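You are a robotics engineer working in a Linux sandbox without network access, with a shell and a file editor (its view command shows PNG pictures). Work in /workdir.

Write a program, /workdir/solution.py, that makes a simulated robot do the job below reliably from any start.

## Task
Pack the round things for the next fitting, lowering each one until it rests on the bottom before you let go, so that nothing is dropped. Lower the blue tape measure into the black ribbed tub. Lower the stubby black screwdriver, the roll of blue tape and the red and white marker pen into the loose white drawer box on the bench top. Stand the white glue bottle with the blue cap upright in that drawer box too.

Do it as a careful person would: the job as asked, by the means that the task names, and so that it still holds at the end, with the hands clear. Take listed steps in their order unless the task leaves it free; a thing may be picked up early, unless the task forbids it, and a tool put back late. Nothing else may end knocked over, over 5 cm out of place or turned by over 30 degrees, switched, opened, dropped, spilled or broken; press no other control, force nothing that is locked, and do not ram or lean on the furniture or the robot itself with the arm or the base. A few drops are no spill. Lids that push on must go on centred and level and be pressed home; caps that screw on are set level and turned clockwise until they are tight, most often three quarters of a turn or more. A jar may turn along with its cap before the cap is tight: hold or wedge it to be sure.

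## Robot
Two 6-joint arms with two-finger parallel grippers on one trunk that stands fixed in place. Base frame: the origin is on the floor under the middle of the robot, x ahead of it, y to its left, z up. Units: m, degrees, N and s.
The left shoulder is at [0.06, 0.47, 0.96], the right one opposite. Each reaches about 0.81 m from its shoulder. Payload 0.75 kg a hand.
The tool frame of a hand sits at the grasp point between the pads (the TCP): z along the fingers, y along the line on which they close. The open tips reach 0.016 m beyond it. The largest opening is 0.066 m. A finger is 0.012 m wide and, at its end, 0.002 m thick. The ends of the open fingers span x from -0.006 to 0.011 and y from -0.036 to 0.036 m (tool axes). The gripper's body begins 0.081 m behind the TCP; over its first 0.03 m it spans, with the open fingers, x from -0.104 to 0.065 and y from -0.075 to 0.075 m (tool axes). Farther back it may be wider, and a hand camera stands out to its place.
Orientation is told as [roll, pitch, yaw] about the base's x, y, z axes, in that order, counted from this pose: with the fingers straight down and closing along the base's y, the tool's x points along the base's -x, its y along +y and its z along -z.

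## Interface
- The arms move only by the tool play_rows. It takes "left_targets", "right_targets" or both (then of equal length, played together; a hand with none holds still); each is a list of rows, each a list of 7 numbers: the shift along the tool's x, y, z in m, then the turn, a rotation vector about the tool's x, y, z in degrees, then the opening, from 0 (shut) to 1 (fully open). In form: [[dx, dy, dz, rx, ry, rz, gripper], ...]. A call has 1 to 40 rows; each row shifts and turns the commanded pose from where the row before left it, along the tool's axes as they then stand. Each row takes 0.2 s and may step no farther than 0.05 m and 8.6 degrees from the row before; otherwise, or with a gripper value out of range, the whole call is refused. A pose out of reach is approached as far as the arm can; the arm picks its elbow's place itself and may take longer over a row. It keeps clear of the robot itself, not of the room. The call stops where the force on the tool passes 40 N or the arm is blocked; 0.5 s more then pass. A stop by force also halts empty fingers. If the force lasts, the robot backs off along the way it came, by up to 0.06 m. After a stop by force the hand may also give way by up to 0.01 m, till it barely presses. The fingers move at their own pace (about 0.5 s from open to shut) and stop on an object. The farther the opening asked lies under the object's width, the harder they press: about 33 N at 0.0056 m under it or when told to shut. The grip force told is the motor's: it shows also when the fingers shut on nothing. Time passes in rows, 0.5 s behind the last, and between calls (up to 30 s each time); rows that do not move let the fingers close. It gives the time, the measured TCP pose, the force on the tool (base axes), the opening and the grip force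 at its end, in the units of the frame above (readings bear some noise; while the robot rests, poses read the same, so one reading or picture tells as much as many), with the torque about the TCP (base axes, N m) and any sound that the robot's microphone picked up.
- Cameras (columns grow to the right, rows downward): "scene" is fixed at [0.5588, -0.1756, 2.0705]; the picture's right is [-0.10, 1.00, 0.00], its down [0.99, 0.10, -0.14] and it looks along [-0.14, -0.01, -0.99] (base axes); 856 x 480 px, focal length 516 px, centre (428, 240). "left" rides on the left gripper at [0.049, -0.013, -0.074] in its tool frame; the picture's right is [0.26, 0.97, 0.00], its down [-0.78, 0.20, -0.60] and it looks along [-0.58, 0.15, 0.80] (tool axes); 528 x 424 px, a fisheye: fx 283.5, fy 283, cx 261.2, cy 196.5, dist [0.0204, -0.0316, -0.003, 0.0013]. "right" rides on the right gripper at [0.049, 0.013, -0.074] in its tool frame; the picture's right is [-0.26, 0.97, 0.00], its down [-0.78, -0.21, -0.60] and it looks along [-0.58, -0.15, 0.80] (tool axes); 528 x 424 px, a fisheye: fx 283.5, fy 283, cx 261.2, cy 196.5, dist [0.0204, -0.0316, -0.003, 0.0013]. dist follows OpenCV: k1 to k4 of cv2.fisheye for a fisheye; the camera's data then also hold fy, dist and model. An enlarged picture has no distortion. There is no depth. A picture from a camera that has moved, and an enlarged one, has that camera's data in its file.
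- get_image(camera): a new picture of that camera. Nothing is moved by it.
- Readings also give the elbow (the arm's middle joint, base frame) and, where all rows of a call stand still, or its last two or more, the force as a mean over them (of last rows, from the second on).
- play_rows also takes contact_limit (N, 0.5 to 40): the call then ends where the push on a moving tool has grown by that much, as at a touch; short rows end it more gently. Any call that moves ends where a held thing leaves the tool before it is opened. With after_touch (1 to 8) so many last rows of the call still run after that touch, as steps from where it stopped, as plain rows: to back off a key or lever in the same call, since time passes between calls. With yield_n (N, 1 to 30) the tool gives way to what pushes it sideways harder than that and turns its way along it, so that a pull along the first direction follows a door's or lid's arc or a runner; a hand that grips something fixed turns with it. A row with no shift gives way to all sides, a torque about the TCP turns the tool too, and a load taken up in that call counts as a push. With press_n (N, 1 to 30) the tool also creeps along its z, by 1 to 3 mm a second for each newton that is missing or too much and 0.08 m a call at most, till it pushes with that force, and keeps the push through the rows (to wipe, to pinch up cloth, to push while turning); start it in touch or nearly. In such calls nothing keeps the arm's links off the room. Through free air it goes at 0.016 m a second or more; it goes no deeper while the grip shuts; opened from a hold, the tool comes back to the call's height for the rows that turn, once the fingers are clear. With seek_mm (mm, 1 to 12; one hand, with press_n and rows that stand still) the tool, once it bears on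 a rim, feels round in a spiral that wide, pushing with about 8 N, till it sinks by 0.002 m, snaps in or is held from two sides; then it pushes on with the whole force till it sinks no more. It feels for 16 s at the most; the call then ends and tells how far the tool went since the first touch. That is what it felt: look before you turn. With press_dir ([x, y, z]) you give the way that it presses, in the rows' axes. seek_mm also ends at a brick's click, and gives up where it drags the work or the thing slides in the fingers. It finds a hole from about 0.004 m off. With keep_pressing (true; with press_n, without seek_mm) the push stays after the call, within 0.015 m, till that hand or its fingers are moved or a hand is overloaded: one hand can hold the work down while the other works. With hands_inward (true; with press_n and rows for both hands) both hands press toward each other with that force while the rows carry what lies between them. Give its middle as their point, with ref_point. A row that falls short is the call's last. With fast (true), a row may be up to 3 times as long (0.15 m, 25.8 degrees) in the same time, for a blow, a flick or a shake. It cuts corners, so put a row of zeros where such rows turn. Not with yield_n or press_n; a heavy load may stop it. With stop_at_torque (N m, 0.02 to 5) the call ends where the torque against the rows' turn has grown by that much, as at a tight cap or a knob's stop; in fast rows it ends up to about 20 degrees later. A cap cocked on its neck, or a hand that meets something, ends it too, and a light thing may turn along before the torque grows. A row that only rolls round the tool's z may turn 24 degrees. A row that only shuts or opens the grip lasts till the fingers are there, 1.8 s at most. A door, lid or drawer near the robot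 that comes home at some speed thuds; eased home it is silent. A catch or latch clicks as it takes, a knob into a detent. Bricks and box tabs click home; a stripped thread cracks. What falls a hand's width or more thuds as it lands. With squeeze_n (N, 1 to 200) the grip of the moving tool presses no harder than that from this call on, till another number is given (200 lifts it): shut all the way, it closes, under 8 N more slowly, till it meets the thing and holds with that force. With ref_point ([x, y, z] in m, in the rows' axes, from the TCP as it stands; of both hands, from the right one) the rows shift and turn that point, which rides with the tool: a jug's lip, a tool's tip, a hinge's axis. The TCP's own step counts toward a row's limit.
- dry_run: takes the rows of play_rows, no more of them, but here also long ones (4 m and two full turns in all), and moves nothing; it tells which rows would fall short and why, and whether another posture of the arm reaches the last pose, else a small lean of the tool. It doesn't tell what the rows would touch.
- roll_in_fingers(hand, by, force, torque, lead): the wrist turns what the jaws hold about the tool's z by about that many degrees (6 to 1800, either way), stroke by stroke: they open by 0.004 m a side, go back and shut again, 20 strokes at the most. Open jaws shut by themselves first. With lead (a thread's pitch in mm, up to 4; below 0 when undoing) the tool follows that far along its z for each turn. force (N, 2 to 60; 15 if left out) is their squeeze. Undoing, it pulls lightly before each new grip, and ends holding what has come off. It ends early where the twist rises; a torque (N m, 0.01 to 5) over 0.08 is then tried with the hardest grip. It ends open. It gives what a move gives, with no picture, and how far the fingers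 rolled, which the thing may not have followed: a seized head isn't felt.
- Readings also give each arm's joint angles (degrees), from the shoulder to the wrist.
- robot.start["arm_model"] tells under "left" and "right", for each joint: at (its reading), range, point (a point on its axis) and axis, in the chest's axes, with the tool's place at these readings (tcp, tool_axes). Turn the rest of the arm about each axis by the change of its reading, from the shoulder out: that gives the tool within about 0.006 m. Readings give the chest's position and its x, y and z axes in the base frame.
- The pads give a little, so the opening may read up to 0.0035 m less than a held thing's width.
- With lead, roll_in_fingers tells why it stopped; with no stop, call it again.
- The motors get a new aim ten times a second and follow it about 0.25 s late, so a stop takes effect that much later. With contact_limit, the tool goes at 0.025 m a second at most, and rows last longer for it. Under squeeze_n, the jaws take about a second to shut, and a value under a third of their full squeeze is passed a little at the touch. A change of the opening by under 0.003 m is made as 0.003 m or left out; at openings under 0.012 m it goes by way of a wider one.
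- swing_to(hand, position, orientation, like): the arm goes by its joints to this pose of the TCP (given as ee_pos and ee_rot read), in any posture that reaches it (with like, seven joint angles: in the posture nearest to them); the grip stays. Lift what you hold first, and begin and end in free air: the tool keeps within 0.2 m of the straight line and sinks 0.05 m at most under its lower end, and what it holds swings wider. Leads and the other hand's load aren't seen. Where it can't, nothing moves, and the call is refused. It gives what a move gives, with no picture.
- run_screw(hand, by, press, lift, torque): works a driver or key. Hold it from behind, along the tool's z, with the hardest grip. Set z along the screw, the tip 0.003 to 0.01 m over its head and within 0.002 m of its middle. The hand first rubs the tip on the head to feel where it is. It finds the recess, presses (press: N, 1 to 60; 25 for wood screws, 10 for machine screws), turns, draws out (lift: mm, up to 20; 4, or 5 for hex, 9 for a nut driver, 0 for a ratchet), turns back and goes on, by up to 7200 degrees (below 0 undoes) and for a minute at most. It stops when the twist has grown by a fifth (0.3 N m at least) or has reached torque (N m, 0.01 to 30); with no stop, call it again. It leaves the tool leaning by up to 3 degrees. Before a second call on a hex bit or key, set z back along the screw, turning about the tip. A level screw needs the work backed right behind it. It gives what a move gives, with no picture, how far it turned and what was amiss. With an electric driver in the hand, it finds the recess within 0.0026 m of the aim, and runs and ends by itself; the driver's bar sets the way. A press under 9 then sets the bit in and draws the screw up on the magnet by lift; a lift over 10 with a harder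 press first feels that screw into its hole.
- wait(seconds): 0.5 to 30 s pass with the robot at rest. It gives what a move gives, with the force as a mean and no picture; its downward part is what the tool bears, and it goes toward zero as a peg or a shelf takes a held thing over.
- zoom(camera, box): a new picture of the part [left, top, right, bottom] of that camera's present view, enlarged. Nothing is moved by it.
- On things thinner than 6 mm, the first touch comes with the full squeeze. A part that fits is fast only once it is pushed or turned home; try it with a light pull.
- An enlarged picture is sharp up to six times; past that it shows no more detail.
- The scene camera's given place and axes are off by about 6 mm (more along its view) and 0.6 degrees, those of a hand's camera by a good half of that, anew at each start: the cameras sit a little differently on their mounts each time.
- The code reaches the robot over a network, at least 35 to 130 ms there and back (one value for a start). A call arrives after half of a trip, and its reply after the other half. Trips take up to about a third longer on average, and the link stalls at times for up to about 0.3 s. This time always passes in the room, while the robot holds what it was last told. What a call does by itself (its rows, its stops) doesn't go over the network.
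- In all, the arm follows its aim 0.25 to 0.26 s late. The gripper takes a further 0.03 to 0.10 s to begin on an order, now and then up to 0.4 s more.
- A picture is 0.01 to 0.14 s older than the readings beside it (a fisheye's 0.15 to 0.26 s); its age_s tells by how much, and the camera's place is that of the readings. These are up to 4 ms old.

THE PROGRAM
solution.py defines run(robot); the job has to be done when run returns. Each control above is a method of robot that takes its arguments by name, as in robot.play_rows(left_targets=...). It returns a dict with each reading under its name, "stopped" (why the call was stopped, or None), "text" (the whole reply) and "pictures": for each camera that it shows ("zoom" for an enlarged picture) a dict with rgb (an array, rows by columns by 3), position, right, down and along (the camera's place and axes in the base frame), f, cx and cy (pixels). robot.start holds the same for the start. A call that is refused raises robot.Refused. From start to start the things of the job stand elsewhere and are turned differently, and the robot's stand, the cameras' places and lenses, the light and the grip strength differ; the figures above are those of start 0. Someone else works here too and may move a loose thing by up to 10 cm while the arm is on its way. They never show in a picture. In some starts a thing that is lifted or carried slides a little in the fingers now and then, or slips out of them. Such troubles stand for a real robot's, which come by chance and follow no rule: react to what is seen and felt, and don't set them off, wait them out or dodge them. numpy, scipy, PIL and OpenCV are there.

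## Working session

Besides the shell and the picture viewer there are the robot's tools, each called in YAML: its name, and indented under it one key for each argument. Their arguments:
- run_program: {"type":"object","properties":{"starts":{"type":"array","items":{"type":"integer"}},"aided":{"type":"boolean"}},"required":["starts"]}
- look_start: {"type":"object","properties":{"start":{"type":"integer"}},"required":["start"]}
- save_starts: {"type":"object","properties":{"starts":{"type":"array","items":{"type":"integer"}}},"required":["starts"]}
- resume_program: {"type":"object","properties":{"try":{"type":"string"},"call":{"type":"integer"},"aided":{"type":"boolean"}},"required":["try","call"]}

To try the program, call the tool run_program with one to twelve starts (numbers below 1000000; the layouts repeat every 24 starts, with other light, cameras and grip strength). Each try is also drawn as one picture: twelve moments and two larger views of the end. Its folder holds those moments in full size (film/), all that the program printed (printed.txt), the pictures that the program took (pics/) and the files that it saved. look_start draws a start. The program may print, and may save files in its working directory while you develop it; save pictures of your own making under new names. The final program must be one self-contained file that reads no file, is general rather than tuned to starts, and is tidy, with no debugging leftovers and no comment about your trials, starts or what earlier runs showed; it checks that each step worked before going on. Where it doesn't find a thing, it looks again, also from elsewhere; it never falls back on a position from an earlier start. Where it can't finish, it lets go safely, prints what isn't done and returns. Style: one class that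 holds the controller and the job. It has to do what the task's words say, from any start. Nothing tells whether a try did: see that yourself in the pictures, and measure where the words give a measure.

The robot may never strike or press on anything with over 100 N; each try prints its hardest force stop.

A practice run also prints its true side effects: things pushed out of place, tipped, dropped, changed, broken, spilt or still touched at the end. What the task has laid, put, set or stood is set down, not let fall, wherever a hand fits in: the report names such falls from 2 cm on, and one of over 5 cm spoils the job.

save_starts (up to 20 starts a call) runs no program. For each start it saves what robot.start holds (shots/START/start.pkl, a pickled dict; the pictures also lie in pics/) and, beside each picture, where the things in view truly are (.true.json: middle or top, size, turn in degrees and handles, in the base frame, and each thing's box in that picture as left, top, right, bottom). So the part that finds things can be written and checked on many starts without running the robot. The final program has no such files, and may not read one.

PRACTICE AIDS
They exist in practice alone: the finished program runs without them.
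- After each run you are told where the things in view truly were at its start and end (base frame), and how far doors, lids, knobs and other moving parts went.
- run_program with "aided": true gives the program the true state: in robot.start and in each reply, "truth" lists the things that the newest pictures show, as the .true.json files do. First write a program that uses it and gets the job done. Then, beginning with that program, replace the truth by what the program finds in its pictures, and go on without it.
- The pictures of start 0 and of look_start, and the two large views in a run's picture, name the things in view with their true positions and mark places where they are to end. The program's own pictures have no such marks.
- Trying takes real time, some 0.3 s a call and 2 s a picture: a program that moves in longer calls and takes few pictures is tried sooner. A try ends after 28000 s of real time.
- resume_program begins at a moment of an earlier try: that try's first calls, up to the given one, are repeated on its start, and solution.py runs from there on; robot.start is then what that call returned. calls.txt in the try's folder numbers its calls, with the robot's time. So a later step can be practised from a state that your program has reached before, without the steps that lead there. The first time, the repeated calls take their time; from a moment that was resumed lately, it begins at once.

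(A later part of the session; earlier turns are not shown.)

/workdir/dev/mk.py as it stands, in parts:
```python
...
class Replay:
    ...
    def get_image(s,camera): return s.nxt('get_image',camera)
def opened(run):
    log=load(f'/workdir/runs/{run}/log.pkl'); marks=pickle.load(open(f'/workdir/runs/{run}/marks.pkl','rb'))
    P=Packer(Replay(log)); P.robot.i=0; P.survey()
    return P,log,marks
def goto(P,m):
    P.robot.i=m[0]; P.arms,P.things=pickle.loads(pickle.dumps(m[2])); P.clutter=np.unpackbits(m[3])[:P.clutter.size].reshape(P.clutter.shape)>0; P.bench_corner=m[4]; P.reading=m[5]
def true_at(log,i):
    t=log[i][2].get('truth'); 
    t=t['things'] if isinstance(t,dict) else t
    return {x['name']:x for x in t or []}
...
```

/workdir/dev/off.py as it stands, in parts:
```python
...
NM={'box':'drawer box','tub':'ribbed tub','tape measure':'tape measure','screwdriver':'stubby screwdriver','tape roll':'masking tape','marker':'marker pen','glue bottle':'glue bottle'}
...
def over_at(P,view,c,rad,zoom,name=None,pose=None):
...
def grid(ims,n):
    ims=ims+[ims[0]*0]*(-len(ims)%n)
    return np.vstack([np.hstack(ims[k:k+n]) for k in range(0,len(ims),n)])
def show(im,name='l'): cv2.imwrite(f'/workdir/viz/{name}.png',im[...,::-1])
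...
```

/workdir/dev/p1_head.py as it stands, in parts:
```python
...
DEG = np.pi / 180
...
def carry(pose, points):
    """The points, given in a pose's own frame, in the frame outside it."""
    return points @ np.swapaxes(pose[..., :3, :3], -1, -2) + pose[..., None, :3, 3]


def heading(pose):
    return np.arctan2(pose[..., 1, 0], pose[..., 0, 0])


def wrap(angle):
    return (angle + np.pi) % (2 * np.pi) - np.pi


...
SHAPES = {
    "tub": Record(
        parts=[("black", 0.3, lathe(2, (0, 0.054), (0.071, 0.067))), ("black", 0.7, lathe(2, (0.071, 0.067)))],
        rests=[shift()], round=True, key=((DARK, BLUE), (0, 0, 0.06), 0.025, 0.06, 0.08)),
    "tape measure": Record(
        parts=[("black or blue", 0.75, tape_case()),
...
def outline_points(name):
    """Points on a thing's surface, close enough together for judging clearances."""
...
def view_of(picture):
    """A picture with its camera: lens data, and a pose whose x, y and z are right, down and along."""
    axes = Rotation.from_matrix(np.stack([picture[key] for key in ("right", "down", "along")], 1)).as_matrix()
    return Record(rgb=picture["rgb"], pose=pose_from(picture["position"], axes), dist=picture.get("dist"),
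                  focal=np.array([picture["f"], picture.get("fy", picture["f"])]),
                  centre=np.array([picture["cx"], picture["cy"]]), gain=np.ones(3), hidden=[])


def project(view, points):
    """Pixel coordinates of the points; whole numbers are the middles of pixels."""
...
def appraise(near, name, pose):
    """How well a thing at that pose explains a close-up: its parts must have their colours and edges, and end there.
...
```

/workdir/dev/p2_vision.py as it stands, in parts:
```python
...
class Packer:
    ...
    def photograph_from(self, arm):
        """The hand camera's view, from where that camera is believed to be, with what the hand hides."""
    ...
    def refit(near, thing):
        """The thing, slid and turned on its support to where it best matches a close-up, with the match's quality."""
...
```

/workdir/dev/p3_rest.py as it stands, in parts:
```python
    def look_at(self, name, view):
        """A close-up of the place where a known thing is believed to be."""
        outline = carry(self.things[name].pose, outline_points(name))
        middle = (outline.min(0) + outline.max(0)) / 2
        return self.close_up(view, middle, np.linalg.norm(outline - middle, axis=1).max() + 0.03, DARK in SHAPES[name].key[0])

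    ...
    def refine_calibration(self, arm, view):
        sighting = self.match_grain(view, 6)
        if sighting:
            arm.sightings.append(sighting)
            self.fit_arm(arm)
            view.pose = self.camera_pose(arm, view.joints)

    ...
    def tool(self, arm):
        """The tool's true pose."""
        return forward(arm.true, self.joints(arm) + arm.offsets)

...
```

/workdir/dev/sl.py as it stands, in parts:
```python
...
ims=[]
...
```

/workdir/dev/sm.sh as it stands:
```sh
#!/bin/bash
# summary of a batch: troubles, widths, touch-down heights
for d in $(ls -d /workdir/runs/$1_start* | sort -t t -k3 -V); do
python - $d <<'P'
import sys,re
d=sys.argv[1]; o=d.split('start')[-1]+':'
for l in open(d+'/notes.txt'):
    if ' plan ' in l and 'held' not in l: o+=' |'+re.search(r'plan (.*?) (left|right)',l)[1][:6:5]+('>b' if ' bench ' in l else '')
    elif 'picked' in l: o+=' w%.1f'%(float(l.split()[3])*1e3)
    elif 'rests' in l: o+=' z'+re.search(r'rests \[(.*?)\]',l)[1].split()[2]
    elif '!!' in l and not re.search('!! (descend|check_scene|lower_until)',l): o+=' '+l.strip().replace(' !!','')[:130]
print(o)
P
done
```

run_program:
  starts: [9,10,11,12,13,14,15,16,17,18]
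  aided: true

```text
start 9: the program ran to its end; ended at 472 s after 295 calls; force stops 0; side effects: none; picture: runs/013_start9/film.png
truly, at the start (base frame, m): tape measure middle [0.445, -0.28, 0.853], turned 67.0 degrees; ribbed tub middle [0.309, -0.081, 0.855], turned -5.0 degrees; stubby screwdriver middle [0.315, -0.33, 0.836], turned 141.0 degrees; drawer box middle [0.678, 0.096, 0.87], turned 86.0 degrees; masking tape middle [0.411, 0.349, 0.832], turned 87.0 degrees; marker pen middle [0.377, 0.156, 0.829], turned -124.0 degrees; glue bottle middle [0.425, 0.549, 0.902], turned -149.0 degrees; glue bottle cap middle [0.425, 0.549, 0.976], turned -149.0 degrees
truly, at the end (base frame, m): tape measure middle [0.308, -0.08, 0.857], turned 0.0 degrees; ribbed tub middle [0.309, -0.081, 0.855], turned -5.0 degrees; stubby screwdriver middle [0.723, 0.201, 0.844], turned -14.0 degrees; drawer box middle [0.678, 0.096, 0.87], turned 86.0 degrees; masking tape middle [0.638, 0.122, 0.84], turned 144.0 degrees; marker pen middle [0.655, 0.254, 0.837], turned -165.0 degrees; glue bottle middle [0.584, 0.294, 0.91], turned 151.0 degrees; glue bottle cap middle [0.584, 0.294, 0.984], turned 151.0 degrees
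truly, parts that move: first runner screw slides from 0 (shut) to 12 (open) mm: 0 at the start, 0 to 0 on the way, 0 at the end; second runner screw slides from 0 (shut) to 12 (open) mm: 0 at the start, 0 to 0 on the way, 0 at the end; third runner screw slides from 0 (shut) to 12 (open) mm: 0 at the start, 0 to 0 on the way, 0 at the end; left release lever of the drawer box slides from 0 (shut) to 4 (open) mm: -0 at the start, -0 to -0 on the way, -0 at the end; first nail slides from 0 (shut) to 14 (open) mm: 0 at the start, 0 to 0 on the way, 0 at the end; second nail slides from 0 (shut) to 14 (open) mm: 0 at the start, 0 to 0 on the way, 0 at the end; drill chuck turns from 0 (shut) to 360 (open) degrees: 0 at the start, 0 to 0 on the way, 0 at the end; right release lever of the drawer box slides from 0 (shut) to 4 (open) mm: -0 at the start, -0 to -0 on the way, -0 at the end
Trouble: the screwdriver is no longer where it was

start 10: the program ran to its end; ended at 357 s after 209 calls; force stops 0; side effects: none; picture: runs/013_start10/film.png
truly, at the start (base frame, m): tape measure middle [0.415, -0.214, 0.853], turned -125.0 degrees; ribbed tub middle [0.259, -0.051, 0.855], turned 80.0 degrees; stubby screwdriver middle [0.219, -0.241, 0.836], turned 87.0 degrees; drawer box middle [0.55, 0.1, 0.87], turned -90.0 degrees; masking tape middle [0.251, 0.252, 0.832], turned -85.0 degrees; marker pen middle [0.243, 0.106, 0.829], turned -73.0 degrees; glue bottle middle [0.276, 0.439, 0.902], turned -72.0 degrees; glue bottle cap middle [0.276, 0.439, 0.976], turned -72.0 degrees
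truly, at the end (base frame, m): tape measure middle [0.264, -0.048, 0.857], turned -180.0 degrees; ribbed tub middle [0.259, -0.051, 0.855], turned 80.0 degrees; stubby screwdriver middle [0.491, -0.059, 0.844], turned 89.0 degrees; drawer box middle [0.55, 0.1, 0.87], turned -90.0 degrees; masking tape middle [0.478, 0.121, 0.84], turned -105.0 degrees; marker pen middle [0.491, 0.24, 0.837], turned -44.0 degrees; glue bottle middle [0.55, 0.278, 0.91], turned -122.0 degrees; glue bottle cap middle [0.55, 0.278, 0.984], turned -122.0 degrees
truly, parts that move: first runner screw slides from 0 (shut) to 12 (open) mm: 0 at the start, 0 to 0 on the way, 0 at the end; second runner screw slides from 0 (shut) to 12 (open) mm: 0 at the start, 0 to 0 on the way, 0 at the end; third runner screw slides from 0 (shut) to 12 (open) mm: 0 at the start, 0 to 0 on the way, 0 at the end; right release lever of the drawer box slides from 0 (shut) to 4 (open) mm: -0 at the start, -0 to -0 on the way, -0 at the end; first nail slides from 0 (shut) to 14 (open) mm: 0 at the start, 0 to 0 on the way, 0 at the end; drill chuck turns from 0 (shut) to 360 (open) degrees: 0 at the start, 0 to 0 on the way, 0 at the end; drill battery release button turns from 0 (shut) to 12 (open) degrees: -0 at the start, -0 to -0 on the way, -0 at the end; drill trigger slides from 0 (shut) to 8 (open) mm: -0 at the start, -0 to -0 on the way, -0 at the end

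start 11: the program ran to its end; ended at 324 s after 210 calls; force stops 0; side effects: none; picture: runs/013_start11/film.png
truly, at the start (base frame, m): tape measure middle [0.439, -0.319, 0.853], turned 6.0 degrees; ribbed tub middle [0.331, -0.136, 0.855], turned -14.0 degrees; stubby screwdriver middle [0.304, -0.279, 0.836], turned 128.0 degrees; drawer box middle [0.6, 0.05, 0.87], turned -90.0 degrees; masking tape middle [0.308, 0.177, 0.832], turned -146.0 degrees; marker pen middle [0.309, 0.01, 0.829], turned 151.0 degrees; glue bottle middle [0.42, 0.462, 0.902], turned 122.0 degrees; glue bottle cap middle [0.42, 0.462, 0.976], turned 122.0 degrees
truly, at the end (base frame, m): tape measure middle [0.336, -0.133, 0.857], turned -2.0 degrees; ribbed tub middle [0.331, -0.136, 0.855], turned -14.0 degrees; stubby screwdriver middle [0.588, -0.067, 0.844], turned 18.0 degrees; drawer box middle [0.6, 0.05, 0.87], turned -90.0 degrees; masking tape middle [0.549, 0.061, 0.84], turned 179.0 degrees; marker pen middle [0.556, 0.171, 0.837], turned 150.0 degrees; glue bottle middle [0.59, 0.23, 0.91], turned 73.0 degrees
truly, parts that move: left release lever of the drawer box slides from 0 (shut) to 4 (open) mm: -0 at the start, -0 to -0 on the way, -0 at the end; first runner screw slides from 0 (shut) to 12 (open) mm: 0 at the start, 0 to 0 on the way, 0 at the end; second runner screw slides from 0 (shut) to 12 (open) mm: 0 at the start, 0 to 0 on the way, 0 at the end; right release lever of the drawer box slides from 0 (shut) to 4 (open) mm: -0 at the start, -0 to -0 on the way, -0 at the end; third runner screw slides from 0 (shut) to 12 (open) mm: 0 at the start, 0 to 0 on the way, 0 at the end; drill battery release button turns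 from 0 (shut) to 12 (open) degrees: -0 at the start, -0 to -0 on the way, -0 at the end; drill trigger slides from 0 (shut) to 8 (open) mm: -0 at the start, -0 to -0 on the way, -0 at the end; drill chuck turns from 0 (shut) to 360 (open) degrees: 0 at the start, 0 to 0 on the way, 0 at the end

start 12: the program ran to its end; ended at 413 s after 261 calls; force stops 0; side effects: none; picture: runs/013_start12/film.png
truly, at the start (base frame, m): tape measure middle [0.433, -0.151, 0.853], turned 8.0 degrees; ribbed tub middle [0.33, -0.05, 0.855], turned -90.0 degrees; stubby screwdriver middle [0.37, -0.279, 0.836], turned -112.0 degrees; drawer box middle [0.67, 0.119, 0.87], turned 91.0 degrees; masking tape middle [0.359, 0.365, 0.832], turned 66.0 degrees; marker pen middle [0.342, 0.12, 0.829], turned 100.0 degrees; glue bottle middle [0.332, 0.534, 0.902], turned 129.0 degrees; glue bottle cap middle [0.332, 0.534, 0.976], turned 129.0 degrees
truly, at the end (base frame, m): tape measure middle [0.33, -0.048, 0.857], turned 60.0 degrees; ribbed tub middle [0.33, -0.05, 0.855], turned -90.0 degrees; stubby screwdriver middle [0.69, 0.223, 0.842], turned -22.0 degrees; drawer box middle [0.67, 0.119, 0.87], turned 91.0 degrees; masking tape middle [0.627, 0.105, 0.84], turned 124.0 degrees; marker pen middle [0.611, 0.274, 0.837], turned -151.0 degrees; glue bottle middle [0.561, 0.191, 0.91], turned 39.0 degrees; glue bottle cap middle [0.561, 0.191, 0.984], turned 39.0 degrees
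truly, parts that move: first runner screw slides from 0 (shut) to 12 (open) mm: 0 at the start, 0 to 0 on the way, 0 at the end; second runner screw slides from 0 (shut) to 12 (open) mm: 0 at the start, 0 to 0 on the way, 0 at the end; third runner screw slides from 0 (shut) to 12 (open) mm: 0 at the start, 0 to 0 on the way, 0 at the end; left release lever of the drawer box slides from 0 (shut) to 4 (open) mm: -0 at the start, -0 to -0 on the way, -0 at the end; first nail slides from 0 (shut) to 14 (open) mm: 0 at the start, 0 to 0 on the way, 0 at the end; spare battery release button turns from 0 (shut) to 12 (open) degrees: -0 at the start, -0 to -0 on the way, -0 at the end; drill chuck turns from 0 (shut) to 360 (open) degrees: 0 at the start, 0 to 0 on the way, 0 at the end; drill battery release button turns from 0 (shut) to 12 (open) degrees: -0 at the start, -0 to -0 on the way, -0 at the end
Trouble: the screwdriver is no longer where it was

start 13: the program ran to its end; ended at 333 s after 225 calls; force stops 0; side effects: none; picture: runs/013_start13/film.png
truly, at the start (base frame, m): tape measure middle [0.4, -0.387, 0.853], turned 15.0 degrees; ribbed tub middle [0.33, -0.15, 0.855], turned -90.0 degrees; stubby screwdriver middle [0.362, -0.284, 0.836], turned -89.0 degrees; drawer box middle [0.634, 0.036, 0.87], turned 100.0 degrees; masking tape middle [0.327, 0.248, 0.832], turned -169.0 degrees; marker pen middle [0.33, 0.076, 0.829], turned -91.0 degrees; glue bottle middle [0.4, 0.491, 0.902], turned -140.0 degrees; glue bottle cap middle [0.4, 0.491, 0.976], turned -140.0 degrees
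truly, at the end (base frame, m): tape measure middle [0.328, -0.15, 0.857], turned 0.0 degrees; ribbed tub middle [0.33, -0.15, 0.855], turned -90.0 degrees; stubby screwdriver middle [0.603, -0.114, 0.844], turned -165.0 degrees; drawer box middle [0.634, 0.036, 0.87], turned 100.0 degrees; masking tape middle [0.588, 0.061, 0.84], turned -103.0 degrees; marker pen middle [0.555, 0.165, 0.837], turned 1.0 degrees; glue bottle middle [0.65, 0.222, 0.91], turned 145.0 degrees
truly, parts that move: right release lever of the drawer box slides from 0 (shut) to 4 (open) mm: -0 at the start, -0 to -0 on the way, -0 at the end; first runner screw slides from 0 (shut) to 12 (open) mm: 0 at the start, 0 to 0 on the way, 0 at the end; second runner screw slides from 0 (shut) to 12 (open) mm: 0 at the start, 0 to 0 on the way, 0 at the end; left release lever of the drawer box slides from 0 (shut) to 4 (open) mm: -0 at the start, -0 to -0 on the way, -0 at the end; drill chuck turns from 0 (shut) to 360 (open) degrees: 0 at the start, 0 to 0 on the way, 0 at the end; drill battery release button turns from 0 (shut) to 12 (open) degrees: -0 at the start, -0 to -0 on the way, -0 at the end; drill trigger slides from 0 (shut) to 8 (open) mm: -0 at the start, -0 to -0 on the way, -0 at the end; direction switch slides from 0 (shut) to 8 (open) mm: 0 at the start, 0 to 0 on the way, 0 at the end
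Trouble: the tape roll is no longer where it was

start 14: the program ran to its end; ended at 415 s after 248 calls; force stops 0; side effects: none; picture: runs/013_start14/film.png
truly, at the start (base frame, m): tape measure middle [0.447, -0.231, 0.853], turned -19.0 degrees; ribbed tub middle [0.289, -0.166, 0.855], turned -105.0 degrees; stubby screwdriver middle [0.322, -0.39, 0.836], turned -132.0 degrees; drawer box middle [0.586, 0.107, 0.87], turned 96.0 degrees; masking tape middle [0.281, 0.251, 0.832], turned 60.0 degrees; marker pen middle [0.315, 0.064, 0.829], turned -128.0 degrees; glue bottle middle [0.271, 0.415, 0.902], turned 132.0 degrees; glue bottle cap middle [0.271, 0.415, 0.976], turned 132.0 degrees
truly, at the end (base frame, m): tape measure middle [0.286, -0.169, 0.857], turned 89.0 degrees; ribbed tub middle [0.289, -0.166, 0.855], turned -105.0 degrees; stubby screwdriver middle [0.61, 0.206, 0.844], turned -31.0 degrees; drawer box middle [0.586, 0.107, 0.87], turned 96.0 degrees; masking tape middle [0.516, 0.108, 0.84], turned 18.0 degrees; marker pen middle [0.501, 0.229, 0.837], turned 44.0 degrees; glue bottle middle [0.611, 0.291, 0.91], turned 82.0 degrees
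truly, parts that move: right release lever of the drawer box slides from 0 (shut) to 4 (open) mm: -0 at the start, -0 to -0 on the way, -0 at the end; first runner screw slides from 0 (shut) to 12 (open) mm: 0 at the start, 0 to 0 on the way, 0 at the end; second runner screw slides from 0 (shut) to 12 (open) mm: 0 at the start, 0 to 0 on the way, 0 at the end; left release lever of the drawer box slides from 0 (shut) to 4 (open) mm: -0 at the start, -0 to -0 on the way, -0 at the end; first nail slides from 0 (shut) to 14 (open) mm: 0 at the start, 0 to 0 on the way, 0 at the end; drill chuck turns from 0 (shut) to 360 (open) degrees: 0 at the start, 0 to 0 on the way, 0 at the end; third runner screw slides from 0 (shut) to 12 (open) mm: 0 at the start, 0 to 0 on the way, 0 at the end; third nail slides from 0 (shut) to 14 (open) mm: 0 at the start, 0 to 0 on the way, 0 at the end

start 15: the program ran to its end; ended at 320 s after 211 calls; force stops 0; side effects: none; picture: runs/013_start15/film.png
truly, at the start (base frame, m): tape measure middle [0.537, -0.266, 0.853], turned 139.0 degrees; ribbed tub middle [0.308, -0.164, 0.855], turned -164.0 degrees; stubby screwdriver middle [0.309, -0.326, 0.836], turned -59.0 degrees; drawer box middle [0.6, 0.05, 0.87], turned -90.0 degrees; masking tape middle [0.313, 0.209, 0.832], turned -169.0 degrees; marker pen middle [0.294, 0.012, 0.829], turned -42.0 degrees; glue bottle middle [0.41, 0.391, 0.902], turned -92.0 degrees; glue bottle cap middle [0.41, 0.391, 0.976], turned -92.0 degrees
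truly, at the end (base frame, m): tape measure middle [0.306, -0.163, 0.857], turned 1.0 degrees; ribbed tub middle [0.308, -0.164, 0.855], turned -164.0 degrees; stubby screwdriver middle [0.542, -0.079, 0.844], turned -165.0 degrees; drawer box middle [0.6, 0.05, 0.87], turned -90.0 degrees; masking tape middle [0.546, 0.06, 0.84], turned 144.0 degrees; marker pen middle [0.557, 0.167, 0.837], turned -30.0 degrees; glue bottle middle [0.592, 0.229, 0.91], turned -137.0 degrees
truly, parts that move: left release lever of the drawer box slides from 0 (shut) to 4 (open) mm: -0 at the start, -0 to -0 on the way, -0 at the end; first runner screw slides from 0 (shut) to 12 (open) mm: 0 at the start, 0 to 0 on the way, 0 at the end; second runner screw slides from 0 (shut) to 12 (open) mm: 0 at the start, 0 to 0 on the way, 0 at the end; right release lever of the drawer box slides from 0 (shut) to 4 (open) mm: -0 at the start, -0 to -0 on the way, -0 at the end; drill chuck turns from 0 (shut) to 360 (open) degrees: 0 at the start, 0 to 0 on the way, 0 at the end; drill battery release button turns from 0 (shut) to 12 (open) degrees: -0 at the start, -0 to -0 on the way, -0 at the end; drill trigger slides from 0 (shut) to 8 (open) mm: -0 at the start, -0 to -0 on the way, -0 at the end; direction switch slides from 0 (shut) to 8 (open) mm: 0 at the start, 0 to 0 on the way, 0 at the end

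start 16: the program ran to its end; ended at 318 s after 206 calls; force stops 0; side effects: none; picture: runs/013_start16/film.png
truly, at the start (base frame, m): tape measure middle [0.403, -0.289, 0.853], turned 99.0 degrees; ribbed tub middle [0.33, -0.15, 0.855], turned -90.0 degrees; stubby screwdriver middle [0.327, -0.392, 0.836], turned -7.0 degrees; drawer box middle [0.621, 0.014, 0.87], turned 92.0 degrees; masking tape middle [0.331, 0.305, 0.832], turned -150.0 degrees; marker pen middle [0.316, 0.005, 0.829], turned -100.0 degrees; glue bottle middle [0.397, 0.455, 0.902], turned 109.0 degrees; glue bottle cap middle [0.397, 0.455, 0.976], turned 109.0 degrees
truly, at the end (base frame, m): tape measure middle [0.326, -0.151, 0.857], turned 89.0 degrees; ribbed tub middle [0.33, -0.15, 0.855], turned -90.0 degrees; stubby screwdriver middle [0.613, -0.128, 0.844], turned 0.0 degrees; drawer box middle [0.621, 0.014, 0.87], turned 92.0 degrees; masking tape middle [0.577, 0.034, 0.84], turned 168.0 degrees; marker pen middle [0.582, 0.143, 0.837], turned 0.0 degrees; glue bottle middle [0.531, 0.203, 0.91], turned 39.0 degrees; glue bottle cap middle [0.531, 0.203, 0.984], turned 39.0 degrees
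truly, parts that move: right release lever of the drawer box slides from 0 (shut) to 4 (open) mm: -0 at the start, -0 to -0 on the way, -0 at the end; first runner screw slides from 0 (shut) to 12 (open) mm: 0 at the start, 0 to 0 on the way, 0 at the end; second runner screw slides from 0 (shut) to 12 (open) mm: 0 at the start, 0 to 0 on the way, 0 at the end; left release lever of the drawer box slides from 0 (shut) to 4 (open) mm: -0 at the start, -0 to -0 on the way, -0 at the end; drill chuck turns from 0 (shut) to 360 (open) degrees: 0 at the start, 0 to 0 on the way, 0 at the end; drill trigger slides from 0 (shut) to 8 (open) mm: -0 at the start, -0 to -0 on the way, -0 at the end; direction switch slides from 0 (shut) to 8 (open) mm: 0 at the start, 0 to 0 on the way, 0 at the end

start 17: the program ran to its end; ended at 312 s after 206 calls; force stops 0; side effects: none; picture: runs/013_start17/film.png
truly, at the start (base frame, m): tape measure middle [0.475, -0.425, 0.853], turned 106.0 degrees; ribbed tub middle [0.314, -0.158, 0.855], turned -26.0 degrees; stubby screwdriver middle [0.322, -0.441, 0.836], turned -49.0 degrees; drawer box middle [0.637, 0.022, 0.87], turned 87.0 degrees; masking tape middle [0.321, 0.261, 0.832], turned 107.0 degrees; marker pen middle [0.334, -0.002, 0.829], turned -30.0 degrees; glue bottle middle [0.439, 0.485, 0.902], turned -79.0 degrees; glue bottle cap middle [0.439, 0.485, 0.976], turned -79.0 degrees
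truly, at the end (base frame, m): tape measure middle [0.312, -0.158, 0.857], turned 0.0 degrees; ribbed tub middle [0.314, -0.158, 0.855], turned -25.0 degrees; stubby screwdriver middle [0.632, -0.107, 0.844], turned -2.0 degrees; drawer box middle [0.637, 0.022, 0.87], turned 87.0 degrees; masking tape middle [0.596, 0.046, 0.84], turned 170.0 degrees; marker pen middle [0.612, 0.155, 0.837], turned 1.0 degrees; glue bottle middle [0.539, 0.221, 0.91], turned -173.0 degrees; glue bottle cap middle [0.539, 0.221, 0.984], turned -173.0 degrees
truly, parts that move: right release lever of the drawer box slides from 0 (shut) to 4 (open) mm: -0 at the start, -0 to -0 on the way, -0 at the end; first runner screw slides from 0 (shut) to 12 (open) mm: 0 at the start, 0 to 0 on the way, 0 at the end; second runner screw slides from 0 (shut) to 12 (open) mm: 0 at the start, 0 to 0 on the way, 0 at the end; left release lever of the drawer box slides from 0 (shut) to 4 (open) mm: -0 at the start, -0 to -0 on the way, -0 at the end; first nail slides from 0 (shut) to 14 (open) mm: 0 at the start, 0 to 0 on the way, 0 at the end; drill chuck turns from 0 (shut) to 360 (open) degrees: 0 at the start, 0 to 0 on the way, 0 at the end; drill trigger slides from 0 (shut) to 8 (open) mm: -0 at the start, -0 to -0 on the way, -0 at the end; direction switch slides from 0 (shut) to 8 (open) mm: 0 at the start, 0 to 0 on the way, 0 at the end

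start 18: the program ran to its end; ended at 389 s after 246 calls; force stops 0; side effects: none; picture: runs/013_start18/film.png
truly, at the start (base frame, m): tape measure middle [0.543, -0.228, 0.853], turned -16.0 degrees; ribbed tub middle [0.369, -0.074, 0.855], turned -108.0 degrees; stubby screwdriver middle [0.344, -0.328, 0.836], turned -100.0 degrees; drawer box middle [0.65, 0.1, 0.87], turned -90.0 degrees; masking tape middle [0.38, 0.239, 0.832], turned 79.0 degrees; marker pen middle [0.359, 0.143, 0.829], turned -178.0 degrees; glue bottle middle [0.428, 0.411, 0.902], turned -14.0 degrees; glue bottle cap middle [0.428, 0.411, 0.976], turned -14.0 degrees; third runner screw middle [0.645, -0.595, 0.847], slid to 0.0 (shut 0.0, open 0.012); side panel middle [0.645, -0.5, 0.835], turned -90.0 degrees
truly, at the end (base frame, m): tape measure middle [0.369, -0.074, 0.857], turned 150.0 degrees; ribbed tub middle [0.369, -0.074, 0.855], turned -108.0 degrees; stubby screwdriver middle [0.699, 0.231, 0.844], turned 2.0 degrees; drawer box middle [0.65, 0.1, 0.87], turned -90.0 degrees; masking tape middle [0.593, 0.133, 0.84], turned 33.0 degrees; marker pen middle [0.617, 0.268, 0.837], turned -150.0 degrees; glue bottle middle [0.541, 0.037, 0.91], turned -99.0 degrees
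truly, parts that move: third runner screw slides from 0 (shut) to 12 (open) mm: 0 at the start, 0 to 0 on the way, 0 at the end; first runner screw slides from 0 (shut) to 12 (open) mm: 0 at the start, 0 to 0 on the way, 0 at the end; second runner screw slides from 0 (shut) to 12 (open) mm: 0 at the start, 0 to 0 on the way, 0 at the end; right release lever of the drawer box slides from 0 (shut) to 4 (open) mm: -0 at the start, -0 to -0 on the way, -0 at the end; drill chuck turns from 0 (shut) to 360 (open) degrees: 0 at the start, 0 to 0 on the way, 0 at the end; first nail slides from 0 (shut) to 14 (open) mm: 0 at the start, 0 to 0 on the way, 0 at the end; spare battery release button turns from 0 (shut) to 12 (open) degrees: -0 at the start, -0 to -0 on the way, -0 at the end
```

```bash
cd /workdir/dev; ./sm.sh 013; python mk.py $(cd ../runs; ls -d 013_*) | grep -v 'drawer pull'
```

```text
9: |tm w31.5 z-1.1 |sd>b w34.5 z0.7 |sd [111 184s] pick_up the screwdriver is no longer where it was |sd>b w33.3 z0.7 |sd w33.6 z0.6 |tr w16.8 z-1.4 |mr w15.6 z-1.1 |gb w27.6 z0.2
10: |tm w31.5 z-0.7 |sd w33.3 z-1.2 |tr w15.5 z-1.8 |mr w15.5 z-0.2 |gb w27.5 z-1.6
11: |tm w31.7 z-0.8 |sd w33.8 z-0.3 |tr w17.8 z0.8 |mr w15.5 z-0.2 |gb w27.7 z-0.6
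12: |tm w31.7 z0.2 |sd>b w32.8 z-3.2 |sd [111 184s] pick_up the screwdriver is no longer where it was |sd w29.9 z-1.4 |tr w17.3 z-0.4 |mr w15.7 z-2.4 |gb w27.4 z-1.4
13: |tm w31.7 z-2.2 |sd w34.7 z-1.4 |tr [111 170s] pick_up the tape roll is no longer where it was |tr w18.5 z-1.6 |mr w15.5 z-2.5 |gb w27.7 z-0.8
14: |tm w31.5 z-2. |sd>b w34.0 z0.7 |sd w34.3 z-0.4 |tr w17.5 z-1.5 |mr w15.5 z-0.8 |gb w27.5 z-0.9
15: |tm w31.7 z-2.6 |sd w34.6 z0.2 |tr w17.6 z0.8 |mr w15.5 z1.2 |gb w27.7 z-0.7
16: |tm w31.5 z-0.4 |sd w33.3 z1.8 |tr w18.3 z-0.9 |mr w15.6 z-1.3 |gb w27.3 z-1.1
17: |tm w31.6 z-1.6 |sd w33.7 z-2.1 |tr w17.6 z0.7 |mr w15.5 z-1.3 |gb w27.4 z-1.4
18: |tm w31.6 z-0.7 |sd>b w34.0 z-0.9 |sd w34.3 z0. |tr w17.8 z0.7 |mr w15.6 z-1.4 |gb w27.4 z-0.7
013_start12 72 78 stubby screwdriver [0.37, -0.279, 0.836] -112.0 -> [0.42, 0.142, 0.886] 60.0 1
013_start12 79 99 stubby screwdriver [0.42, 0.142, 0.885] 60.0 -> [0.423, 0.143, 0.836] 60.0 0
013_start12 105 110 stubby screwdriver [0.423, 0.143, 0.836] 60.0 -> [0.409, 0.227, 0.834] 58.0 100
013_start13 102 104 masking tape [0.327, 0.248, 0.832] -169.0 -> [0.34, 0.262, 0.832] -169.0 0
013_start13 104 105 masking tape [0.34, 0.262, 0.832] -169.0 -> [0.38, 0.307, 0.832] -171.0 0
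013_start14 74 80 stubby screwdriver [0.322, -0.39, 0.836] -132.0 -> [0.352, -0.041, 0.883] -47.0 0
013_start14 81 100 stubby screwdriver [0.352, -0.042, 0.883] -47.0 -> [0.354, -0.038, 0.836] -47.0 0
013_start18 75 81 stubby screwdriver [0.344, -0.328, 0.836] -100.0 -> [0.35, 0.077, 0.886] 14.0 0
013_start18 82 101 stubby screwdriver [0.35, 0.077, 0.885] 14.0 -> [0.349, 0.079, 0.836] 15.0 0
013_start9 73 79 stubby screwdriver [0.315, -0.33, 0.836] 141.0 -> [0.301, 0.057, 0.886] 5.0 1
013_start9 80 99 stubby screwdriver [0.301, 0.057, 0.885] 5.0 -> [0.3, 0.058, 0.836] 5.0 0
013_start9 105 110 stubby screwdriver [0.3, 0.058, 0.836] 5.0 -> [0.367, 0.031, 0.836] 3.0 0
013_start9 125 131 stubby screwdriver [0.367, 0.031, 0.836] 3.0 -> [0.303, 0.19, 0.885] -105.0 10
013_start9 132 150 stubby screwdriver [0.303, 0.19, 0.885] -105.0 -> [0.306, 0.19, 0.836] -104.0 0
```

```bash
cd /workdir/dev; python sl.py $(cd ../runs; ls -d 013_*) | sed -e 's/ w[0-9.]*//g'; cat > s6.py <<'E'
from mk import *
P,log,marks=opened('012_start6'); ims=[]
for m in marks[:8]:
    if m[1]!='check': continue
    h=m[6][0]; goto(P,m); arm=P.arms[h]; v=P.photograph_from(arm); im=v.rgb.copy(); print(m[0],true_at(log,P.robot.i-1).get('tape measure'))
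    pose=P.tool(arm)@arm.held.pose if arm.held else P.things['tape measure'].pose
    for *_,pts in SHAPES['tape measure'].parts:
        cv2.polylines(im,[cv2.convexHull(np.round(project(v,carry(pose,pts))).astype(np.int32))],True,(0,255,0),1)
    ims.append(im)
    if not arm.held:
        v=view_of(P.robot.get_image(h)['pictures'][h]); print(true_at(log,P.robot.i-1).get('tape measure')); ims.append(v.rgb)
show(grid(ims[:3],3))
E
python s6.py
```

```text
start10| tm [4 4 1] h68| sd [3 2 2] h41| tr [-1  3  3] h26| mr [-2  1  0] h18| gb [-2  3  2] h165
start11| tm [-1  0  1] h68| sd [-2  0  0] h46| tr [ 7 -1  0] h39| mr [2 4 0] h20| gb [3 1 0] h166
start12| tm [-2  1  1] h68| sd [-3 -1  2] h35| sd [-2 -4 -2] h42| tr [ 4 -1  1] h38| mr [1 1 4] h31| gb [0 1 2] h168
start13| tm [-1  0  3] h67| sd [2 0 0] h43| tr [ 6 -2  1] h31| mr [ 4 -2  2] h26| gb [0 0 1] h167
start14| tm [-2 -3  4] h69| sd [-3  1 -1] h34| sd [-2  0 -1] h38| tr [ 2 -3  2] h27| mr [ 2 -1  1] h19| gb [ 0 -1  2] h166
start15| tm [-1  1  3] h68| sd [2 0 0] h43| tr [ 4 -1  1] h35| mr [ 3 -1 -1] h19| gb [1 1 0] h167
start16| tm [-2 -2  1] h68| sd [-1 -2 -1] h44| tr [ 3 -3  2] h42| mr [ 0 -2  1] h22| gb [ 0 -1  1] h165
start17| tm [1 0 2] h68| sd [-1  1  3] h38| tr [ 5 -1  2] h41| mr [4 0 3] h27| gb [1 1 2] h165
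start18| tm [1 0 1] h68| sd [0 1 0] h34| sd [1 0 0] h36| tr [ 2 -4  2] h44| mr [-1  1  1] h23| gb [-1 -2  1] h172
start9| tm [ 0 -1  1] h68| sd [-2  2  0] h35| sd [ 1  3 -1] h39| sd [0 1 1] h44| tr [ 2 -1  0] h37| mr [0 1 1] h32| gb [ 0  0 -1] h165
40 {'name': 'tape measure', 'centre': [0.348, -0.174, 0.853], 'size': [0.072, 0.032, 0.067], 'yaw': 159.0, 'tilt': 1, 'foot_top_z': [0.82, 0.887]}
{'name': 'tape measure', 'centre': [0.348, -0.174, 0.853], 'size': [0.072, 0.032, 0.067], 'yaw': 159.0, 'tilt': 1, 'foot_top_z': [0.82, 0.887]}
51 {'name': 'tape measure', 'centre': [0.313, -0.016, 0.951], 'size': [0.072, 0.032, 0.067], 'yaw': -29.0, 'tilt': 0, 'foot_top_z': [0.917, 0.985]}
```

View /workdir/viz/l.png

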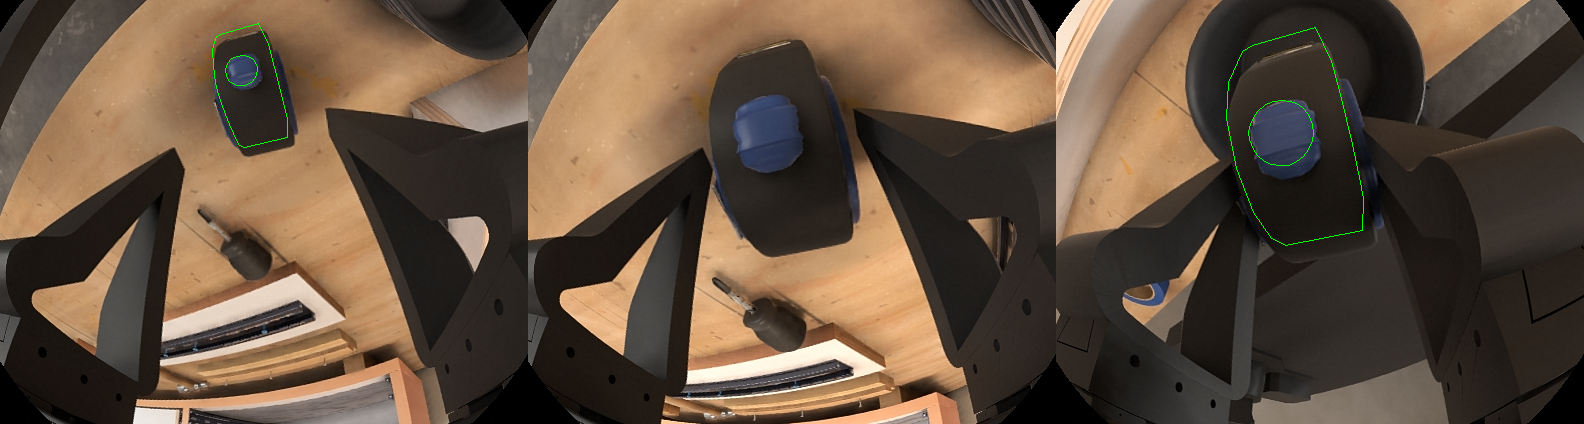

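```bash
cd /workdir/dev; cat > rf.py <<'E'
from mk import *
ims=[]; E={}
for run in sys.argv[1:]:
    P,log,marks=opened(run); o=run[9:]
    T0=true_at(log,0); T0.update({k:v for i in range(1,12) if log[i][2].get('pictures') for k,v in true_at(log,i).items()})
    ns=[n for n in ('box','tub','tape roll','marker','screwdriver','tape measure','glue bottle') if n in P.things]
    M,_=cv2.estimateAffinePartial2D(np.array([T0[NM[n]]['centre'][:2] for n in ns]),np.array([P.things[n].pose[:2,3] for n in ns]),method=cv2.LMEDS)
    for m in marks:
        if m[1]!='check' or m[6][1] not in SHAPES: continue
        h,n=m[6]; goto(P,m); arm=P.arms[h]
        v=P.photograph_from(arm); T=true_at(log,P.robot.i-1); P.refine_calibration(arm,v)
        old=P.things[n]; near=P.look_at(n,v); a=appraise(near,n,old.pose); new=P.refit(near,old); b=appraise(near,n,new.pose)
        d=(new.pose-old.pose)[:2,3]*1e3
        o+=f"|{n[:6:5]} {d[0]:.0f},{d[1]:.0f},{wrap(heading(new.pose)-heading(old.pose))/DEG:.0f} q{a.score*100:.0f}>{new.quality*100:.0f} s{b.seen*100:.0f} b{a.bare*100:.0f}"
        if NM[n] in T:
            t=M@[*T[NM[n]]['centre'][:2],1]
            if np.linalg.norm(t-old.pose[:2,3])<0.02:
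                y=T[NM[n]]['yaw']*DEG+np.arctan2(M[1,0],M[0,0])
                E.setdefault(n,[]).append([np.linalg.norm(t-old.pose[:2,3])*1e3,np.linalg.norm(t-new.pose[:2,3])*1e3,*[abs(wrap(2*(heading(x.pose)-y))/2)/DEG for x in (old,new)]])
                if np.linalg.norm(d)>4: ims.append(over_at(P,v,carry(new.pose,outline_points(n)).mean(0),0.1,1,n,new.pose)[0])
    print(o.replace('-0,','0,'))
for n,e in E.items(): print(n,np.round(np.mean(e,0),1),np.round(np.max(e,0),1))
show(grid(ims[:32],8))
E
python rf.py $(cd ../runs; ls -d 012_* 013_*)
```

```text
1|tm 3,-1,-9 q58>63 s100 b1|t -5,-1,0 q23>39 s27 b2|sd -1,-5,6 q57>60 s36 b1|sd -1,0,1 q86>87 s62 b2|tr 1,-3,0 q68>75 s37 b0|mr 10,7,-1 q45>59 s61 b2|gb 1,0,0 q63>64 s71 b0
2|tm -4,4,6 q51>62 s100 b4|t 1,1,0 q48>51 s27 b0|sd 1,-1,-2 q66>68 s56 b0|tr 2,1,0 q85>87 s57 b0|mr 4,-6,0 q65>67 s75 b1|gb 2,1,0 q64>69 s82 b0
3|tm 1,1,4 q52>66 s98 b0|t 3,1,0 q42>51 s30 b1|sd -1,-6,1 q69>84 s68 b5|tr 1,1,0 q83>86 s44 b0|mr -1,-3,-1 q68>75 s62 b0|gb 1,0,0 q59>62 s63 b0
4|tm 1,-1,1 q61>67 s100 b0|t 2,1,0 q43>50 s31 b1|sd -6,0,-1 q71>83 s93 b5|tr 0,1,0 q90>91 s81 b0|mr 8,4,-1 q65>68 s75 b1|gb -2,3,0 q49>58 s79 b9
5|tm 2,-3,3 q27>62 s97 b0|t 1,1,0 q23>28 s18 b0|sd -1,0,0 q40>40 s19 b1|tr 3,1,0 q69>78 s39 b0|mr 13,1,-1 q47>64 s64 b1|mr 12,0,-1 q46>62 s62 b0|gb 3,0,0 q62>69 s79 b2
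6|tm 3,-1,-4 q43>55 s100 b6|t 3,0,0 q31>45 s25 b0|sd -1,-4,5 q52>60 s75 b4|sd -3,1,-1 q76>78 s63 b1|tr -1,0,0 q82>82 s73 b0|mr 1,0,-1 q65>65 s71 b0|gb 2,1,0 q65>69 s79 b1
7|tm 2,4,3 q52>60 s100 b2|t 2,1,0 q40>43 s25 b0|sd -1,-2,0 q73>81 s100 b6|tr 1,-2,0 q77>85 s51 b0|mr 0,-1,-1 q63>66 s71 b1|mr 0,1,0 q84>85 s83 b2|gb -1,0,0 q62>63 s70 b2
8|tm -4,-1,4 q35>44 s100 b0|t 5,0,0 q36>44 s28 b0|sd 1,-5,0 q76>87 s83 b4|tr 2,1,0 q76>81 s53 b0|mr 2,-1,-2 q61>69 s72 b1|gb 2,1,0 q65>70 s78 b1
10|tm -2,-1,4 q38>47 s98 b2|t -1,-2,0 q45>56 s31 b1|sd -1,-2,-1 q72>79 s91 b4|tr -2,-1,0 q80>86 s84 b0|mr -1,-1,0 q79>80 s91 b1|gb 2,1,0 q68>72 s82 b2
11|tm 3,0,-2 q49>60 s100 b1|t -4,-2,0 q37>45 s25 b0|sd 1,-6,1 q59>87 s77 b5|tr 1,0,0 q85>86 s53 b0|mr 1,-2,1 q57>66 s70 b3|gb 0,-1,0 q58>63 s71 b0
12|tm 4,-1,4 q41>60 s100 b0|t -1,-2,0 q42>47 s28 b0|sd 3,2,1 q61>68 s65 b2|sd -2,-4,-1 q73>79 s89 b2|sd -1,-3,0 q78>80 s90 b1|tr 1,-1,0 q78>80 s39 b0|mr 0,-2,0 q67>69 s75 b0|gb 1,-1,0 q57>64 s78 b2
13|tm 2,5,-7 q53>66 s100 b1|t 1,2,0 q44>47 s28 b1|sd -3,-1,-1 q41>46 s30 b3|tr -1,-1,0 q-4>-3 s38 b15|tr 2,-3,0 q66>78 s43 b0|mr 0,-8,-2 q60>64 s73 b0|gb 1,-1,0 q52>54 s51 b0
14|tm 1,-2,4 q57>67 s100 b0|t 5,2,0 q25>45 s26 b0|sd -3,1,-4 q61>75 s86 b2|sd -2,1,-1 q65>71 s100 b3|tr 1,0,0 q86>86 s66 b0|mr -3,-3,-1 q67>70 s80 b1|gb 1,1,0 q68>69 s78 b2
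15|tm 0,5,12 q36>47 s100 b0|t 3,-1,0 q49>51 s29 b1|sd -2,-2,-4 q64>66 s55 b3|tr 1,0,0 q88>88 s53 b0|mr 6,-6,0 q64>68 s71 b1|gb 1,-2,0 q57>64 s78 b5
16|tm 4,4,0 q46>65 s98 b0|t 3,1,0 q25>34 s23 b0|sd -6,1,0 q71>82 s77 b4|tr 2,1,0 q78>80 s40 b0|mr -3,-12,-1 q40>53 s62 b1|gb 2,-2,0 q57>67 s79 b3
17|tm 4,4,11 q47>69 s100 b0|t 4,1,0 q44>53 s28 b1|sd -4,3,-2 q70>80 s65 b2|tr 1,-2,0 q62>67 s35 b0|mr 10,-7,0 q45>58 s61 b0|gb -1,-3,0 q53>63 s68 b0
18|tm 0,-4,0 q49>58 s100 b0|t 2,0,0 q40>46 s28 b0|sd 1,3,1 q72>75 s90 b2|sd -4,0,1 q76>86 s75 b3|tr 1,1,0 q86>90 s57 b0|mr 2,1,0 q45>51 s62 b0|gb 1,0,0 q55>56 s56 b1
9|tm 1,4,-2 q45>53 s100 b0|t 3,1,0 q38>45 s26 b1|sd -2,-2,2 q58>80 s100 b6|sd -2,-1,-1 q78>84 s72 b2|sd -1,0,-1 q62>63 s100 b2|sd 1,4,-1 q76>83 s69 b2|tr 1,-3,0 q70>80 s42 b0|mr 1,2,0 q47>52 s62 b0|gb 2,0,0 q63>67 s79 b0
tape measure [1.4 3.6 1.7 3.8] [3.5 5.3 6.3 9.1]
tub [ 1.9  1.4 51.1 51.1] [ 4.8  3.2 89.8 89.8]
screwdriver [2.1 2.7 1.5 2.1] [3.7 4.9 7.4 7.4]
tape roll [ 0.5  1.6 42.8 42.8] [ 1.   3.4 86.8 86.8]
marker [1.6 5.2 0.5 0.9] [ 2.6 11.9  1.4  1.8]
glue bottle [ 0.7  1.7 43.9 43.9] [ 2.7  3.6 88.2 88.2]
```

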